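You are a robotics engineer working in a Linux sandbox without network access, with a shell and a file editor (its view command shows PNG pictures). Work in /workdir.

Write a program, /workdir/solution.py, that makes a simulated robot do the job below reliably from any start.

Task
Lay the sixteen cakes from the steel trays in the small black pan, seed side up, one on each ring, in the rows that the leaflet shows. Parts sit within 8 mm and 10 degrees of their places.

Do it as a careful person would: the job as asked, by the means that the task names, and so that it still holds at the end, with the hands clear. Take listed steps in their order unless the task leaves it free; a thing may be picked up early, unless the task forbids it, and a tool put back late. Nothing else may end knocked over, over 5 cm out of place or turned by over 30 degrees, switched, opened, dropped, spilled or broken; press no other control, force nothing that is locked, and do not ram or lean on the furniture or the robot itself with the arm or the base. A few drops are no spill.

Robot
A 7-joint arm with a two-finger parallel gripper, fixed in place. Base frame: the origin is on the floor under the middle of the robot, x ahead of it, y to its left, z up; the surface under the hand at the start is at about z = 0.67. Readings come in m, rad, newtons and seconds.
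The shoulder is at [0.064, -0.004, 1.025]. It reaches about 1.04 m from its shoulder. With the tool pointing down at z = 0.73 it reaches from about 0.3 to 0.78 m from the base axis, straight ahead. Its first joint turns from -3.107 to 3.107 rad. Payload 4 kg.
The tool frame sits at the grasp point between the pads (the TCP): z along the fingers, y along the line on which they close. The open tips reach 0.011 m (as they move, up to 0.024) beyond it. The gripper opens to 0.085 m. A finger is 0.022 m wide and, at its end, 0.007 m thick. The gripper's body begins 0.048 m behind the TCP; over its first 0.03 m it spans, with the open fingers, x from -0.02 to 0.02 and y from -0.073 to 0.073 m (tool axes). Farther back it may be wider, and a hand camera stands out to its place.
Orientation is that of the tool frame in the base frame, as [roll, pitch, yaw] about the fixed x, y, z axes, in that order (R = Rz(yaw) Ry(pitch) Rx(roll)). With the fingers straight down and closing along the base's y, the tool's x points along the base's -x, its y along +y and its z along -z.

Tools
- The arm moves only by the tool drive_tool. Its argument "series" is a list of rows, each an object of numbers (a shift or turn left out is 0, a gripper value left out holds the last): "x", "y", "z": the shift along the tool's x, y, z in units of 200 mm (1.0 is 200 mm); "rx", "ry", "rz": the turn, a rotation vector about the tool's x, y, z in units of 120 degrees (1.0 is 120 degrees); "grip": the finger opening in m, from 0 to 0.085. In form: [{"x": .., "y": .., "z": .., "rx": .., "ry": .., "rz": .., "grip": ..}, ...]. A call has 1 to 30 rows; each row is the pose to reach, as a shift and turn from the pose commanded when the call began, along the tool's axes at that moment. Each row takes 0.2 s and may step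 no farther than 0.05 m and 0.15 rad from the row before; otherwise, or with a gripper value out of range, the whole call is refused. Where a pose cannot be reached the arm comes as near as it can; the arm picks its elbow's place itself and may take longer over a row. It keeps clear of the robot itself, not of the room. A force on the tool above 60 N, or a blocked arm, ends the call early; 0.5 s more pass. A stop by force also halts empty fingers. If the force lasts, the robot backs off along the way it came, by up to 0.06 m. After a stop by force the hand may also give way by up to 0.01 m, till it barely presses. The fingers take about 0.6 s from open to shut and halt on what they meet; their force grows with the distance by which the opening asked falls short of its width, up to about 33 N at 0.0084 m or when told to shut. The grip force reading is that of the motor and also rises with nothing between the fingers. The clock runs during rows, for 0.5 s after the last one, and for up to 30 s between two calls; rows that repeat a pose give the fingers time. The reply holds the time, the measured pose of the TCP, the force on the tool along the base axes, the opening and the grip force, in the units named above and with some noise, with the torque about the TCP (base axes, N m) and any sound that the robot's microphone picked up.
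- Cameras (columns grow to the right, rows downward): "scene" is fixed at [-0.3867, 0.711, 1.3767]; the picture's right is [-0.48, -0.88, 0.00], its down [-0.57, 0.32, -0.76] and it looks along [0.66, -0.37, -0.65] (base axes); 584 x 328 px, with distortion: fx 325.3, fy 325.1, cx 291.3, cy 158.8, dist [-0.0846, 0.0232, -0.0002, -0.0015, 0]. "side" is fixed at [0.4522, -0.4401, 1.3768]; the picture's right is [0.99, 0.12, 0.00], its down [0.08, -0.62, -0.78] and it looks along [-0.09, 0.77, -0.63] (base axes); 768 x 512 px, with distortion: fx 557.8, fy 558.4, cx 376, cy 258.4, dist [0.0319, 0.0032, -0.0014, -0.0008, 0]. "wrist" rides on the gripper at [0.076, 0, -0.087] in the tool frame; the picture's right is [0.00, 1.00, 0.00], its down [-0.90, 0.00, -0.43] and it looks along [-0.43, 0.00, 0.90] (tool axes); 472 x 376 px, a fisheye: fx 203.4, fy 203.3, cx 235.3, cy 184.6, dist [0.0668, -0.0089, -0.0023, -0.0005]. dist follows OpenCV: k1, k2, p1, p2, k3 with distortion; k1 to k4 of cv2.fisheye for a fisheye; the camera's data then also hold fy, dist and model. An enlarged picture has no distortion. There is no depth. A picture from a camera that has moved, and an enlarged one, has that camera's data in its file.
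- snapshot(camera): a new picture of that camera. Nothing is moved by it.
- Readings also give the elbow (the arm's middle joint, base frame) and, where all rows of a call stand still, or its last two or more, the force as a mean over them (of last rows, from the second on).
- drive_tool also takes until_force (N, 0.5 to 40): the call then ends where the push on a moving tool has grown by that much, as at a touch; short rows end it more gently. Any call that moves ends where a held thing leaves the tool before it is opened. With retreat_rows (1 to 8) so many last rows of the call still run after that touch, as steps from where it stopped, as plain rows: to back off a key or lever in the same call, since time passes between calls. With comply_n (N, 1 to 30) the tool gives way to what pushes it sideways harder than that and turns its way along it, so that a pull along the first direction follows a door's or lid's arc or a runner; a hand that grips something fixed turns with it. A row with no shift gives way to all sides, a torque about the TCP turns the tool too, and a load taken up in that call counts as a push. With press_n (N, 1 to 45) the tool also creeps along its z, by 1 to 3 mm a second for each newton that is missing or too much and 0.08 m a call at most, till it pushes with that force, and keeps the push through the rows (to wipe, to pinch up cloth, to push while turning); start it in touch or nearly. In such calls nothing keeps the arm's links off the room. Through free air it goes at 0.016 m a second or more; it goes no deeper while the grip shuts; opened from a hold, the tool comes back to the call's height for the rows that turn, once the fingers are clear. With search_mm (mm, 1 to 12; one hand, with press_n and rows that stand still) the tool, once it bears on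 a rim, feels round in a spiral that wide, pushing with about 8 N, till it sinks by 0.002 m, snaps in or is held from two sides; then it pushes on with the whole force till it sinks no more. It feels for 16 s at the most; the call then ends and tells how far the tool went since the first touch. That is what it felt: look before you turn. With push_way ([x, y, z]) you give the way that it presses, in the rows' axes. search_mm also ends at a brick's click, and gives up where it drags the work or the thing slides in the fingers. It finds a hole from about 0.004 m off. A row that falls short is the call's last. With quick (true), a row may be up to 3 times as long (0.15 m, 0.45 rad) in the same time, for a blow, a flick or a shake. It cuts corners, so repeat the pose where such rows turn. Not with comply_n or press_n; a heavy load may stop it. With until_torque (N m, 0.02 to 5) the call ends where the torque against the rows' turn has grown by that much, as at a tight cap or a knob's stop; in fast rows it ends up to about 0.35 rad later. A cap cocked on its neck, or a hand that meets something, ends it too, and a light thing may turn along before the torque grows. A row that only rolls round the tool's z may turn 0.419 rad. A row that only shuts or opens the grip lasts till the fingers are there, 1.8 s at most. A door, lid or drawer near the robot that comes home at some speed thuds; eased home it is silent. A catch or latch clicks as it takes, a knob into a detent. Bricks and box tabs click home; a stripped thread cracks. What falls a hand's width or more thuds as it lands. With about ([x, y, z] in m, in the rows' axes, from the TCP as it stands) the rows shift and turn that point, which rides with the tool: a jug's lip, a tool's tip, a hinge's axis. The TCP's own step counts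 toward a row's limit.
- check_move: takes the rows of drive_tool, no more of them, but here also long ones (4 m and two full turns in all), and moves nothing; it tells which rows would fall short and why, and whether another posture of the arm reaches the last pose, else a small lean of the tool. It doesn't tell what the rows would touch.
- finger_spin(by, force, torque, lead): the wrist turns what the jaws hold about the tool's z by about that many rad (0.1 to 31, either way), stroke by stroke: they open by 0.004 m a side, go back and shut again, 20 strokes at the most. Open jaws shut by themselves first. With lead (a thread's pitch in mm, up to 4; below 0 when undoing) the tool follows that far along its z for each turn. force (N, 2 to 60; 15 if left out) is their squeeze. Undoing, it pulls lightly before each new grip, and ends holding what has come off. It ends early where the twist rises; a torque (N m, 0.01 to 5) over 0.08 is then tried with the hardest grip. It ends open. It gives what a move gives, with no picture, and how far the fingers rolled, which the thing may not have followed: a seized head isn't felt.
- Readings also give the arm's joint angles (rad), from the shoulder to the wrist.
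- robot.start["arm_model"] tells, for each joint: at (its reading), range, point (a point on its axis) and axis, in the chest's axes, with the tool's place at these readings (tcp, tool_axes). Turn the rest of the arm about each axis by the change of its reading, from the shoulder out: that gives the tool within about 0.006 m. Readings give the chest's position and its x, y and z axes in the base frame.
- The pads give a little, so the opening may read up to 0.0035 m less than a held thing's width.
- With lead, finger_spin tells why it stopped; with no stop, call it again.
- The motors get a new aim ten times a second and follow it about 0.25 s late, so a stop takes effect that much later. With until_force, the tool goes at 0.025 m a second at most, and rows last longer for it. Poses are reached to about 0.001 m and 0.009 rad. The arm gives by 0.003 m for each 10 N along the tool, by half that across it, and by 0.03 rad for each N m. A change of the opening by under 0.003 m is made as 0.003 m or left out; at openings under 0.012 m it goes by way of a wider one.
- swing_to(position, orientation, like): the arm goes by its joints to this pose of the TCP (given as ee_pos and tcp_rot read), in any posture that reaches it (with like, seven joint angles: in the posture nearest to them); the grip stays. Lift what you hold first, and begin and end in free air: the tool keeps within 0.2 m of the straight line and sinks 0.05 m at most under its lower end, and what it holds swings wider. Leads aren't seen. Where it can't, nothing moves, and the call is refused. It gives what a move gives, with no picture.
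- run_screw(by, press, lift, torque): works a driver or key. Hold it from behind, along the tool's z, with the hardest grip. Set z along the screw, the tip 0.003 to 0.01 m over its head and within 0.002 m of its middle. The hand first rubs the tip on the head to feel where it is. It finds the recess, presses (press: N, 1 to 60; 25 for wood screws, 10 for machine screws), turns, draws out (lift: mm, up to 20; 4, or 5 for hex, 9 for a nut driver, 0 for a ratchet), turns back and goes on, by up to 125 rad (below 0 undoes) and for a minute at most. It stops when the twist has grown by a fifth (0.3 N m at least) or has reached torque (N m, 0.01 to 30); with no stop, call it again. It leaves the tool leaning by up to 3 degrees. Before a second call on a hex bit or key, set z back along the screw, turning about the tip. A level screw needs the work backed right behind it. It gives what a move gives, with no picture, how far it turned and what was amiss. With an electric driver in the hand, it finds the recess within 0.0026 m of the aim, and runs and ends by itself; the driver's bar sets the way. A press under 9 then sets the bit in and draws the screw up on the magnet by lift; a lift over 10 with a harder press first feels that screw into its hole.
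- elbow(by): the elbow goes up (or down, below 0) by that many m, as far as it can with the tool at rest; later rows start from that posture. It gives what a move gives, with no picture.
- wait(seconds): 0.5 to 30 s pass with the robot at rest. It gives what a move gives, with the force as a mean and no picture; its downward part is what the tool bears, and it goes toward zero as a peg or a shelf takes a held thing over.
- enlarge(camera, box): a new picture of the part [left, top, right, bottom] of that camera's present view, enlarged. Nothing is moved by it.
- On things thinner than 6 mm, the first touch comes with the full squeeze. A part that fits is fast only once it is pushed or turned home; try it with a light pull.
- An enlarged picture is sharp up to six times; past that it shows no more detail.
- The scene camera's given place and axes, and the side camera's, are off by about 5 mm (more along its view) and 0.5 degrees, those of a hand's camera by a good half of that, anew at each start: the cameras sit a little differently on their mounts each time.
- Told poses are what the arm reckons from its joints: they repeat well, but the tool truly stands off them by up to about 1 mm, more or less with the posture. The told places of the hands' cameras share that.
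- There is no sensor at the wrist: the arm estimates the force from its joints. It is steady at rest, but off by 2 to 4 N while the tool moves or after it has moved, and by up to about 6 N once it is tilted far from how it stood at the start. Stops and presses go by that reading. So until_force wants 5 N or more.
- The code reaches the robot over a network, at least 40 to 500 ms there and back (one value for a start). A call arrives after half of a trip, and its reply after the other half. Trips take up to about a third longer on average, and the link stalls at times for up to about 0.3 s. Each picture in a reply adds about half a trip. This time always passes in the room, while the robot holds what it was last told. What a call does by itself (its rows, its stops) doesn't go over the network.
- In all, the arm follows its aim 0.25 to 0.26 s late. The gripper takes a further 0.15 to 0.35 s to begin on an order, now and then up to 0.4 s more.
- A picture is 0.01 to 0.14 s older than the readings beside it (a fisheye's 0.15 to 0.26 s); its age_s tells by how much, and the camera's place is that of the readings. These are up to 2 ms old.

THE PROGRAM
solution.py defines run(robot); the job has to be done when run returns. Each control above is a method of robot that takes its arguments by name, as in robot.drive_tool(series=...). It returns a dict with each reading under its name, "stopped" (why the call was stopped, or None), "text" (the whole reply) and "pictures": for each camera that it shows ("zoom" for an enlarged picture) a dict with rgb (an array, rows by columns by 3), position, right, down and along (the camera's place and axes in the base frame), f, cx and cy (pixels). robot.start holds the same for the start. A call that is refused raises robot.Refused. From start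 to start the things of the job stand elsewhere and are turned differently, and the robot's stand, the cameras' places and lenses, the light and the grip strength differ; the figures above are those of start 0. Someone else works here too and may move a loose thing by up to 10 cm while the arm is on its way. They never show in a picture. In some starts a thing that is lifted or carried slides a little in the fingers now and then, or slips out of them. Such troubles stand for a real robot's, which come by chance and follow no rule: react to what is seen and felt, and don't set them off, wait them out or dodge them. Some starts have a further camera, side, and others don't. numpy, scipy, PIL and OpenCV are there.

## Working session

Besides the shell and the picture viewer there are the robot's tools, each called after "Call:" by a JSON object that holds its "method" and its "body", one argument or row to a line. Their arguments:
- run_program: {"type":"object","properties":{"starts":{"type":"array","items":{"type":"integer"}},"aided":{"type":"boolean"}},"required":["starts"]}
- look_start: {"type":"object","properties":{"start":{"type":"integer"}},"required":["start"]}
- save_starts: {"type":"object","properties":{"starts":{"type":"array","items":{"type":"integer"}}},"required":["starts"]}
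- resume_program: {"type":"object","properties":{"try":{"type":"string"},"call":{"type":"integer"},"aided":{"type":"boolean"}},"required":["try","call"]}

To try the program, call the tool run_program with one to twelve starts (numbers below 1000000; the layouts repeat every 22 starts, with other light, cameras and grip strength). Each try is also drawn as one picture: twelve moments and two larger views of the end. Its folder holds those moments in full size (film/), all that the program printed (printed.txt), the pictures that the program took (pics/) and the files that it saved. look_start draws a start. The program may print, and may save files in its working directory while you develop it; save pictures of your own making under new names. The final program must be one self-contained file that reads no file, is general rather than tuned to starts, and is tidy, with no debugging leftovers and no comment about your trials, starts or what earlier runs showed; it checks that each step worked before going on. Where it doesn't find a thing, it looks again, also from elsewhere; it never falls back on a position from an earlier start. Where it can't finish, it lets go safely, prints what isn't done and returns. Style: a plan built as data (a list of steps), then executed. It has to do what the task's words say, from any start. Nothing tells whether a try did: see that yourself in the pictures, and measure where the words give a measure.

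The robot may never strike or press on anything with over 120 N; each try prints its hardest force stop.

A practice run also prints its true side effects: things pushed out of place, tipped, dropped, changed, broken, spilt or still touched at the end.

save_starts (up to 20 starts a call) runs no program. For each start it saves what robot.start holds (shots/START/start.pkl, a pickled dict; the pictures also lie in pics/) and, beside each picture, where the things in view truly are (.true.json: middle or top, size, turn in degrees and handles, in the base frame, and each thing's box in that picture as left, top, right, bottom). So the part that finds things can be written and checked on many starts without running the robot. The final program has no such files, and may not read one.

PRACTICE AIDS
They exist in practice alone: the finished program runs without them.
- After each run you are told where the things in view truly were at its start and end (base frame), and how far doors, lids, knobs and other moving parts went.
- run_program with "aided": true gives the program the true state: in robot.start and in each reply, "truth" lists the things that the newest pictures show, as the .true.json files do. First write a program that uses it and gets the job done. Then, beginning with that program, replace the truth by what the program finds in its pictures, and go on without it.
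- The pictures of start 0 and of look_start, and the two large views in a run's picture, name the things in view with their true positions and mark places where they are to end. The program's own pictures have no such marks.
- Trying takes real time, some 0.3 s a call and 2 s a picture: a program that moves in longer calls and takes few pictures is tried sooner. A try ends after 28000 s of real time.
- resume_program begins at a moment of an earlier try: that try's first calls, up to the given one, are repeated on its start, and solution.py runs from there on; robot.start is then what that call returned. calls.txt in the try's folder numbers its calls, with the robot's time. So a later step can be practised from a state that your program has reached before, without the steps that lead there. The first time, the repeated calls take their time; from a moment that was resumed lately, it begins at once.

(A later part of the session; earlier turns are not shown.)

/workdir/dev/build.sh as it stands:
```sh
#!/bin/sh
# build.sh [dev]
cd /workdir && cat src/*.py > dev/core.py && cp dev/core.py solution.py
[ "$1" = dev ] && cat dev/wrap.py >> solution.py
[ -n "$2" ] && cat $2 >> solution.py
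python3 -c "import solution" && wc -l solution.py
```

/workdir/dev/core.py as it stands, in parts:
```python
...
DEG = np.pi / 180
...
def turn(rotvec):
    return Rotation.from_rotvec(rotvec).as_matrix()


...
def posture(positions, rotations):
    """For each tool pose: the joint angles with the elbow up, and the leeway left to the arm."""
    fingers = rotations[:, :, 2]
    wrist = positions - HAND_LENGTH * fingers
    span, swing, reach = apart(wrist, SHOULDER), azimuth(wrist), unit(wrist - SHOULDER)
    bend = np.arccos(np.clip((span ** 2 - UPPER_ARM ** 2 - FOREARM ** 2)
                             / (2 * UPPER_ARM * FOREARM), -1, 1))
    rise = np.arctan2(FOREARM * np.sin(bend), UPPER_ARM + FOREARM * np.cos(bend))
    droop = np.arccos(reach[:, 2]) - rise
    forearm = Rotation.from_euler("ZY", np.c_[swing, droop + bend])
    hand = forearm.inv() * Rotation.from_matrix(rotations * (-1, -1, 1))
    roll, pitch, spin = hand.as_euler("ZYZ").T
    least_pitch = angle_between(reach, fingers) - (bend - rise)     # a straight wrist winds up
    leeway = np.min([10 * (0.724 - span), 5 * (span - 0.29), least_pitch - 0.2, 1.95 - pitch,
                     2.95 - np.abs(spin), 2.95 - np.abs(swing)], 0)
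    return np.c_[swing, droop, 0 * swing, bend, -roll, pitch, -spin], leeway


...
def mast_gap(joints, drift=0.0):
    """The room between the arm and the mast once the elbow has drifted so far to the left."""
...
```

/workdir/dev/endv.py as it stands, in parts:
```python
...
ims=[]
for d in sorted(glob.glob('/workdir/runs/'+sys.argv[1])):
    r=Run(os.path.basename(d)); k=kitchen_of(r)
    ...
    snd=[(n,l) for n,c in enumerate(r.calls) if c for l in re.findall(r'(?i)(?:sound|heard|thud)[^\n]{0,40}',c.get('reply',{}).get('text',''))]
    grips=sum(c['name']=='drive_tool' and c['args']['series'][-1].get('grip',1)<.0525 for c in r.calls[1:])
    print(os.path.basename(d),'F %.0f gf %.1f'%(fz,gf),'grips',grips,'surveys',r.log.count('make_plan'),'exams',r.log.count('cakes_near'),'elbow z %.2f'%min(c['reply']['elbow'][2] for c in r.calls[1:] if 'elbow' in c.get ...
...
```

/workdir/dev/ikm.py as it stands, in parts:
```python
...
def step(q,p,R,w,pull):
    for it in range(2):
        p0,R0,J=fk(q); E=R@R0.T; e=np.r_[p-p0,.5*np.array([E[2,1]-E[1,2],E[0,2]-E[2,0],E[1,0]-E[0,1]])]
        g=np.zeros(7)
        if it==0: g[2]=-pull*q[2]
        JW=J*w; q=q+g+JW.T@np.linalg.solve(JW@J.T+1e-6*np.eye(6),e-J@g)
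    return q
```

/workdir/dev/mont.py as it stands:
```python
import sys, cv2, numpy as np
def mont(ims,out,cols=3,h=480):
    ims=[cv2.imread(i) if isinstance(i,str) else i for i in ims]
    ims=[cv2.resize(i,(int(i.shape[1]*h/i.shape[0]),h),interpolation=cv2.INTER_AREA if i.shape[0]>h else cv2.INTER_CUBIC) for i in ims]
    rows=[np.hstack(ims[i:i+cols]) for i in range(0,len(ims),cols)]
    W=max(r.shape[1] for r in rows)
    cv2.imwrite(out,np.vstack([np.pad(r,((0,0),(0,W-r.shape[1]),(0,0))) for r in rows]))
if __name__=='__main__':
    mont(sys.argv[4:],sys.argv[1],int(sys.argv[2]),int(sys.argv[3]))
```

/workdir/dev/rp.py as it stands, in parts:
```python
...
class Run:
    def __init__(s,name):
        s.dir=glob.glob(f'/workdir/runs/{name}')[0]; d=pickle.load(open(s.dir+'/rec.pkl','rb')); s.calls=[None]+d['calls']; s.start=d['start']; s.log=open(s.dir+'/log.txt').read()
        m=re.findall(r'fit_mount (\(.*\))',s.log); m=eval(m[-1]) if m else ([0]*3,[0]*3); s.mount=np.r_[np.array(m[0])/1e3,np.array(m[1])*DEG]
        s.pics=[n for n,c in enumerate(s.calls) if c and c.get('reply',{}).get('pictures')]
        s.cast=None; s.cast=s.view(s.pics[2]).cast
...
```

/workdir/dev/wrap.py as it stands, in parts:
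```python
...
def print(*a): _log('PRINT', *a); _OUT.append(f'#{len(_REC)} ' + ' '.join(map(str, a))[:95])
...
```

```bash
cd /workdir && dev/build.sh && cp -r src dev/src_031 && cd dev && cat > pole8.py <<'EOF'
from rp import *
import os, ikm
for dd in sorted(glob.glob('/workdir/runs/'+sys.argv[1])):
    D=pickle.load(open(dd+'/rec.pkl','rb')); last=D['start']; ends=[]; mids=[]
    for n,c in enumerate(D['calls']):
        r=c.get('reply',{})
        if 'elbow' not in r: continue
        ends.append((mast_gap(np.array([r['joint angles']]))[0],n+1))
        if c['name']=='drive_tool' and not r['stopped'] and np.abs(np.subtract(r['joint angles'],last['joint angles'])).max()>.3:
            q=np.array(last['joint angles']); p,R,_=ikm.fk(q)
            for s in c['args']['series']:
                q=ikm.step(q,p+R@[s['x'],s['y'],s['z']]*.2,R@turn(np.array([s['rx'],s['ry'],s['rz']])*120*DEG),np.ones(7),.002); mids.append((mast_gap(q[None])[0],n+1))
        last=r
    print(os.path.basename(dd),'measured %.0f mm #%d'%(min(ends)[0]*1e3,min(ends)[1]),'modelled on the way %.0f mm #%d'%(min(mids)[0]*1e3,min(mids)[1]),'elbow calls',sum(c['name']=='elbow' for c in D['calls']),{(c['reply']['stopped'] or '').split(':')[-1][:30] for c in D['calls'] if c.get('reply',{}).get('stopped')})
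EOF
python3 pole8.py '031*'; python3 endv.py '031*'; for s in 135:55 136:383 138:284 142:336; do echo == $s; grep -B4 'PRINT .*failed' ../runs/031_start${s%:*}/log.txt | cut -c1-190; done; echo; grep -A3 -B8 'PRINT .*put off' ../runs/031_start139/log.txt | cut -c1-230; grep -n 'plan_move\|make_plan\|cakes_near' ../runs/031_start139/log.txt | sed -n 13,40p | cut -c1-200
```

```text
1634 solution.py
031_start122 measured 41 mm #277 modelled on the way 42 mm #275 elbow calls 15 {' the held thing left the tool;'}
031_start123 measured 41 mm #15 modelled on the way 41 mm #15 elbow calls 12 {' the held thing left the tool;'}
031_start124 measured 40 mm #112 modelled on the way 39 mm #125 elbow calls 17 {' the held thing left the tool;'}
031_start126 measured 28 mm #430 modelled on the way 27 mm #432 elbow calls 18 {' the held thing left the tool;'}
031_start127 measured 46 mm #285 modelled on the way 47 mm #213 elbow calls 13 {' the held thing left the tool;'}
031_start132 measured 36 mm #2 modelled on the way 37 mm #13 elbow calls 20 {' the held thing left the tool;'}
031_start135 measured 45 mm #394 modelled on the way 42 mm #394 elbow calls 12 {' the held thing left the tool;'}
031_start136 measured 40 mm #14 modelled on the way 40 mm #14 elbow calls 14 {' the held thing left the tool;'}
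031_start138 measured 7 mm #34 modelled on the way 11 mm #34 elbow calls 16 {' the held thing left the tool;'}
031_start139 measured 37 mm #380 modelled on the way 38 mm #368 elbow calls 25 {' the held thing left the tool;'}
031_start142 measured 37 mm #14 modelled on the way 40 mm #14 elbow calls 13 {' the held thing left the tool;'}
031_start122 F 6 gf 14.0 grips 38 surveys 3 exams 0 elbow z 0.95 left 17 []
031_start123 F 6 gf 16.0 grips 45 surveys 3 exams 0 elbow z 0.93 left 19 []
031_start124 F 6 gf 15.1 grips 39 surveys 3 exams 0 elbow z 0.93 left 15 []
031_start126 F 5 gf 17.6 grips 45 surveys 3 exams 0 elbow z 0.94 left 18 []
031_start127 F 4 gf 28.1 grips 44 surveys 3 exams 0 elbow z 0.97 left 19 []
031_start132 F 5 gf 30.0 grips 33 surveys 3 exams 0 elbow z 1.02 left 8 []
031_start135 F 4 gf 14.9 grips 32 surveys 4 exams 0 elbow z 1.01 left 13 []
031_start136 F 5 gf 23.9 grips 37 surveys 4 exams 0 elbow z 0.98 left 17 []
031_start138 F 6 gf 18.8 grips 35 surveys 4 exams 2 elbow z 0.94 left 17 []
031_start139 F 7 gf 11.4 grips 57 surveys 4 exams 2 elbow z 1.01 left 23 []
031_start142 F 6 gf 20.7 grips 63 surveys 4 exams 0 elbow z 0.94 left 24 []
== 135:55
    plan_move [('0.7', [213.5, 740.3, 683.0], 'tilt -20', 'rel -133', 0.066), ('0.0', [244.6, 415.5, 683.0], 'tilt -20', 'rel -1', 0.066)] 0.1s
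#54 drive_tool 20 t 94.6 [0.2142, 0.7384, 0.7451] F [0.0, -2.1, 0.0] o 0.0661 gf 0.1 q [1.28, 1.24, 0.1, 0.74, -0.45, 0.99, -2.0]  
#55 snapshot
    fit_resting ([207.8, 740.5, 683.0], 'moved', [-5.7, 0.2, 0.0], [0.0, 0.0, 1.0], 'match 0.07') 0.0s
PRINT lay_on_ring failed: a cake isn't seen where it should be
== 136:383
    plan_move [('0.1', [654.1, -34.2, 683.0], 'tilt -10', 'rel 8', 0.066), ('0.2', [397.4, 119.2, 683.0], 'tilt -10', 'rel -5', 0.066)] 0.2s
#382 drive_tool 10 t 844.6 [0.6563, -0.0344, 0.7425] F [-0.6, 0.3, -0.7] o 0.0659 gf 0.1 q [0.06, 1.13, 0.28, 0.99, -0.25, 1.23, 0.27]  
#383 snapshot
    fit_resting ([647.9, -29.4, 683.0], 'moved', [-6.2, 4.8, 0.0], [0.0, 0.0, 1.0], 'match 0.03') 0.0s
PRINT lay_on_ring failed: a cake isn't seen where it should be
== 138:284
#282 drive_tool 1 t 583.1 [0.6167, 0.2633, 0.704] F [0.6, -2.0, 1.6] o 0.066 gf 0.0 q [0.92, 1.41, 0.18, 0.92, 0.74, 1.3, -2.28]  
#283 drive_tool 6 t 585.0 [0.617, 0.263, 0.766] F [0.4, -3.0, 1.3] o 0.066 gf 0.1 q [0.92, 1.29, 0.19, 0.98, 0.74, 1.33, -2.23]  
#284 snapshot
    fit_resting ([608.0, 285.1, 700.0], 'moved', [-15.5, 33.1, 0.0], [-0.47, 0.88, 0.0], 'match 0.43') 0.0s
PRINT stand_on_edge failed: a cake isn't seen where it should be
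== 142:336
    plan_move [('0.4', [729.7, 128.4, 683.0], 'tilt -35', 'rel 104', 0.066), ('1.9', [666.3, 173.7, 700.0], 'tilt 55', 'rel 84', 0.066)] 0.1s
#335 drive_tool 16 t 663.2 [0.7277, 0.1329, 0.7455] F [0.2, 1.6, -1.6] o 0.0661 gf 0.1 q [0.66, 1.26, 0.56, 0.92, 0.08, 1.03, 1.49]  
#336 snapshot
    fit_resting ([721.7, 111.7, 683.0], 'moved', [-8.0, -16.7, 0.0], [0.0, 0.0, 1.0], 'match 0.16') 0.0s
PRINT stand_on_edge failed: a cake isn't seen where it should be

    fit_held ([1.7, -0.0, 2.8], '0.5 deg', '0.67') 0.0s
#300 drive_tool 7 t 623.4 [0.505, 0.145, 0.7118] F [-4.2, -0.5, -0.6] o 0.0496 gf 1.7 q [0.36, 1.27, 0.78, 1.46, -1.23, 1.6, -0.19]  
#301 drive_tool 1 t 624.8 [0.505, 0.145, 0.7122] F [-2.5, -0.2, 0.8] o 0.0668 gf 0.0 q [0.36, 1.26, 0.78, 1.46, -1.23, 1.6, -0.19]  
#302 drive_tool 6 t 626.8 [0.5053, 0.1455, 0.7673] F [-2.1, -1.4, 0.0] o 0.0668 gf 0.1 q [0.38, 1.16, 0.82, 1.49, -1.18, 1.65, -0.23]  
#303 snapshot
    fit_resting ([483.0, 147.6, 700.0], 'moved', [-15.0, -9.5, 0.0], [0.58, -0.81, 0.0], 'match 0.75') 0.0s
    plan_move None 0.0s
    plan_move None 0.0s
PRINT set_down_flat is put off: there is no room for the fingers
    plan_move [('0.9', [603.2, 159.3, 683.0], 'tilt 52', 'rel -101', 0.066), ('0.1', [603.1, 156.0, 700.0], 'tilt -38', 'rel 64', 0.066)] 0.2s
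#304 elbow 0 t 630.4 [0.5051, 0.1448, 0.7674] F [-2.1, -1.0, 0.8] o 0.0668 gf 0.1 q [0.07, 1.02, 0.24, 1.47, -0.81, 1.31, -0.45]  
#305 drive_tool 17 t 634.6 [0.602, 0.169, 0.7654] F [-3.2, 1.1, -1.3] o 0.0668 gf 0.1 q [1.01, 1.47, 1.06, 0.9, -0.25, 1.46, -1.9]  
307:    plan_move [('0.0', [691.6, 258.9, 683.0], 'tilt 0', 'rel -17', 0.066), ('0.0', [420.5, 354.8, 683.0], 'tilt 0', 'rel 1', 0.066)] 0.1s
325:    plan_move [('0.1', [46.2, 563.3, 683.0], 'tilt -35', 'rel -56', 0.066), ('1.8', [542.7, 208.4, 700.0], 'tilt 55', 'rel -103', 0.066)] 0.2s
350:    plan_move [('0.5', [536.8, 206.9, 700.0], 'tilt -42', 'rel -101', 0.066), ('1.0', [565.0, 234.1, 683.0], 'tilt 48', 'rel 70', 0.066)] 0.5s
379:    plan_move [('1.0', [634.5, 311.2, 683.0], 'tilt 52', 'rel 67', 0.066), ('2.0', [639.8, 259.2, 700.0], 'tilt -38', 'rel -84', 0.066)] 0.2s
397:    plan_move [('2.3', [639.5, 259.8, 700.0], 'tilt 55', 'rel -88', 0.066), ('0.2', [670.0, 233.0, 683.0], 'tilt -35', 'rel 114', 0.066)] 0.4s
416:    plan_move [('0.6', [79.3, 716.5, 683.0], 'tilt 48', 'rel 67', 0.066), ('2.6', [498.1, 157.1, 700.0], 'tilt -42', 'rel -80', 0.066)] 0.2s
435:    plan_move None 0.0s
436:    plan_move None 0.0s
438:    plan_move [('0.9', [603.2, 159.3, 683.0], 'tilt 52', 'rel -101', 0.066), ('0.1', [603.1, 156.0, 700.0], 'tilt -38', 'rel 64', 0.066)] 0.2s
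460:    plan_move [('2.1', [603.9, 156.3, 700.0], 'tilt -38', 'rel -116', 0.066), ('0.9', [603.1, 156.0, 683.0], 'tilt 52', 'rel -101', 0.066)] 0.4s
559:    cakes_near [([467.9, 400.7, 683.0], [0.0, 0.0, 1.0]), ([421.2, 353.3, 683.0], [0.0, 0.0, 1.0])] 9.3s
576:    cakes_near [([483.7, 147.3, 700.0], [-0.5, 0.87, 0.0])] 2.8s
578:    make_plan (16, [('set_down_flat', 'black', None), ('lay_on_ring', 'black', 5), ('lay_on_ring', 'golden', 11), ('lay_on_ring', 'golden', 15)]) 0.1s
579:    plan_move [('7.1', [483.7, 147.3, 700.0], 'tilt -38', 'rel 101', 0.059), ('1.5', [526.0, 132.9, 683.0], 'tilt 52', 'rel -101', 0.066)] 0.3s
624:    plan_move [('0.0', [565.0, 234.0, 683.0], 'tilt 0', 'rel 0', 0.066), ('0.0', [301.7, 473.2, 683.0], 'tilt 0', 'rel 2', 0.066)] 0.2s
643:    plan_move [('0.1', [603.3, 155.8, 683.0], 'tilt -10', 'rel 39', 0.066), ('0.0', [374.0, 307.9, 683.0], 'tilt -10', 'rel 1', 0.066)] 0.2s
665:    plan_move [('0.1', [671.1, 232.0, 683.0], 'tilt -10', 'rel 64', 0.066), ('0.1', [327.4, 261.1, 683.0], 'tilt -10', 'rel 1', 0.066)] 0.2s
749:    make_plan (16, [('lay_on_ring', 'black', 4)]) 0.0s
750:    plan_move [('0.1', [526.8, 131.9, 683.0], 'tilt 0', 'rel -1', 0.066), ('0.0', [242.2, 532.9, 683.0], 'tilt 0', 'rel 4', 0.066)] 0.2s
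834:    make_plan (16, []) 0.0s
```

View /workdir/v/a.png

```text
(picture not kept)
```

```bash
cd /workdir/dev && grep -A9 '^#29 ' ../runs/031_start138/log.txt | grep '^#' | cut -c1-170; grep '^#3[3-7] ' ../runs/031_start138/log.txt | cut -c1-170; cat > roll.py <<'EOF'
from rp import *
for g in ('020*','023*','031*'):
    rolls=[]; hi=[]; held=[]
    for d in sorted(glob.glob('/workdir/runs/'+g)):
        for x in re.findall(r'fit_resting (\(.*\))',open(d+'/log.txt').read()):
            x=eval(x)
            if abs(x[3][2])<.1: rolls.append(np.linalg.norm(x[2]))
        C=pickle.load(open(d+'/rec.pkl','rb'))['calls']
        for n,c in enumerate(C):
            r=c.get('reply',{})
            if r.get('grasp_force',0)>6: hi.append((r['grasp_force'],round(r['opening']*1e3,1),round(1e3*(c['args'].get('series',[{}])[-1].get('grip',0)),1),bool(r['stopped'])))
            if r.get('opening',1)<.053: held.append(r['opening'])
    print(g,'rolls',np.sort(rolls)[::-1][:8].round(0),'least opening',np.sort(held)[:4],'n gf>6',len(hi),sorted(hi)[::-1][:6])
EOF
python3 roll.py
```

```text
#29 enlarge
#33 elbow 0 t 70.1 [0.0914, 0.5444, 0.8549] F [0.0, 0.2, -1.4] o 0.0851 gf 0.1 q [1.08, 0.67, -0.2, 1.83, -0.88, 0.56, 1.89]  
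#34 drive_tool 9 t 72.6 [0.077, 0.5662, 0.8639] F [0.1, -0.9, -0.1] o 0.0851 gf 0.0 q [1.79, 0.7, 0.48, 1.56, -0.53, 0.84, 0.81]  
#35 elbow 0 t 73.9 [0.0771, 0.5661, 0.8643] F [-0.9, -0.2, -0.3] o 0.0851 gf 0.0 q [1.71, 0.68, 0.34, 1.55, -0.42, 0.81, 0.72]  
#36 drive_tool 5 t 75.7 [0.0729, 0.5731, 0.868] F [-2.1, -1.1, 0.2] o 0.0851 gf 0.0 q [1.78, 0.74, 0.43, 1.42, -0.38, 0.96, 0.48]  
#37 elbow 0 t 77.0 [0.0729, 0.573, 0.8676] F [-1.5, -1.0, 0.3] o 0.0851 gf 0.1 q [1.68, 0.72, 0.25, 1.42, -0.24, 0.93, 0.38]  
020* rolls [12.  9.  7.  6.  6.  6.  6.  5.] least opening [0.042 0.043 0.044 0.044] n gf>6 55 [(25.6, 47.6, 49.3, False), (22.0, 48.7, 49.9, False), (21.3, 46.0, 49.7, False), (19.8, 44.8, 49.3, False), (19.7, 44.8, 49.3, False), (19.1, 44.8, 49.1, False)]
023* rolls [18. 13.  9.  7.  6.  5.  5.  4.] least opening [0.043 0.043 0.043 0.044] n gf>6 48 [(28.3, 48.0, 49.3, False), (26.4, 48.4, 49.5, False), (23.5, 46.7, 49.7, False), (22.0, 49.1, 49.7, False), (20.1, 46.1, 49.3, False), (20.0, 45.9, 49.9, False)]
031* rolls [37. 18. 15. 12.  9.  8.  7.  7.] least opening [0.043 0.044 0.044 0.044] n gf>6 43 [(30.0, 47.1, 0.0, True), (28.9, 46.8, 49.5, False), (28.1, 47.2, 49.5, False), (23.9, 48.1, 49.3, False), (22.5, 45.3, 49.1, False), (20.7, 48.6, 49.7, False)]
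```

```bash
cd /workdir && wc -l solution.py && grep -n -i "recorder\|pickle\|open(\|imwrite\|truth\|debug\|trial\|TODO" solution.py; python3 -c "import ast;ast.parse(open('solution.py').read());print('ok')"; ls; sed -n 1,60p solution.py
```

```text
1634 solution.py
338:        trials = np.vstack([best, best[np.arange(tries) % len(best)] + steps])
339:        scores = score(trials, scale)
340:        best = trials[np.argsort(-scores)[:max(1, tries // 25)]]
390:    def score(trials, scale):
392:        return (outline_match(views, *pose_of(trials), slack)
393:                - reluctance * np.linalg.norm(trials / spread, axis=1))
ok
dev
pics
runs
shots
solution.py
src
start0
v
"""Lay sixteen sesame cakes on the rings of the black pan, seed side up, as the leaflet shows.

The hand camera finds the pan, the trays, the leaflet and the cakes. From what is seen a plan is
built as a list of steps and then executed. Each step checks its own result; when one fails, the
robot looks round and plans again. Lengths are in m, angles in rad, places in the base frame.
"""
import copy
from collections import namedtuple
from contextlib import suppress
from dataclasses import dataclass, field, replace
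from functools import lru_cache
from itertools import accumulate, combinations, product

import cv2
import numpy as np
from scipy import ndimage
from scipy.optimize import least_squares
from scipy.spatial.transform import Rotation

UP = np.array([0.0, 0.0, 1.0])
DEG = np.pi / 180

# The things of the job.
COUNTER_Z = 0.670
FLOOR_Z = COUNTER_Z + 0.0035                # inside the pan and the trays
PAPER_Z = FLOOR_Z + 0.0005
CAKE_RADIUS, CAKE_HALF, CAKE_ROUNDING = 0.0265, 0.0095, 0.0075
RING_RADIUS = 0.0292
RING_GRID = np.array([((1.5 - row) * 0.066, (1.5 - column) * 0.084)
                      for row in range(4) for column in range(4)])      # far row first
CAKES = len(RING_GRID)
PAPER_HALF = np.array([0.136, 0.176])
Wall = namedtuple("Wall", "floor_half flare width top")
PAN_WALL = Wall(np.array([0.139, 0.179]), 0.010, 0.020, COUNTER_Z + 0.033)
TRAY_WALL = Wall(np.array([0.148, 0.0925]), 0.004, 0.011, COUNTER_Z + 0.018)
DISH_CORNER = 0.012
LEAFLET_HALF_WIDTH, LEAFLET_LENGTH, LEAFLET_LEAN = 0.21, 0.297, 30 * DEG
PICTURE_SCALE, PICTURE_MIDDLE = 0.655, (0.1445, 0.06)       # of the pan as the leaflet shows it

# The arm, and its finger openings. A cake is held with 1 to 3 N, well under what dents it.
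SHOULDER = np.array([0.06, 0.0, 1.025])
UPPER_ARM, FOREARM, HAND_LENGTH = 0.4208, 0.3143, 0.3095
JOINT_AXES = np.array([(0, 0, 1)] + 3 * [(0, 1, 0), (0, 0, -1)])
MAST_DISTANCE, MAST_AZIMUTH = 0.209, 2.2    # of the pole on the robot's stand, from the shoulder
MAST_TO_ARM, MAST_TO_ELBOW = 0.065, 0.108   # from middle to middle, where they would meet
PAD_HALF = 0.011
CAMERA_PLACE = np.array([0.076, 0.0, -0.087])
CAMERA_SIGHT = np.array([-0.225, 0.0, 0.974])       # the middle of what the fingers leave in view
GRIP_WIDE, GRIP_OPEN, GRIP_NARROW = 0.085, 0.066, 0.059
GRIP_HOLDS = (0.0495, 0.0491, 0.0499, 0.0493, 0.0497)

MOST_ROUNDS, MOST_FRUITLESS_ROUNDS = 40, 6


class Trouble(Exception):
    """A step did not work; the text tells what was seen or felt."""


class LostTouch(Trouble):
    """A move was stopped because the fingers no longer felt their load."""
```

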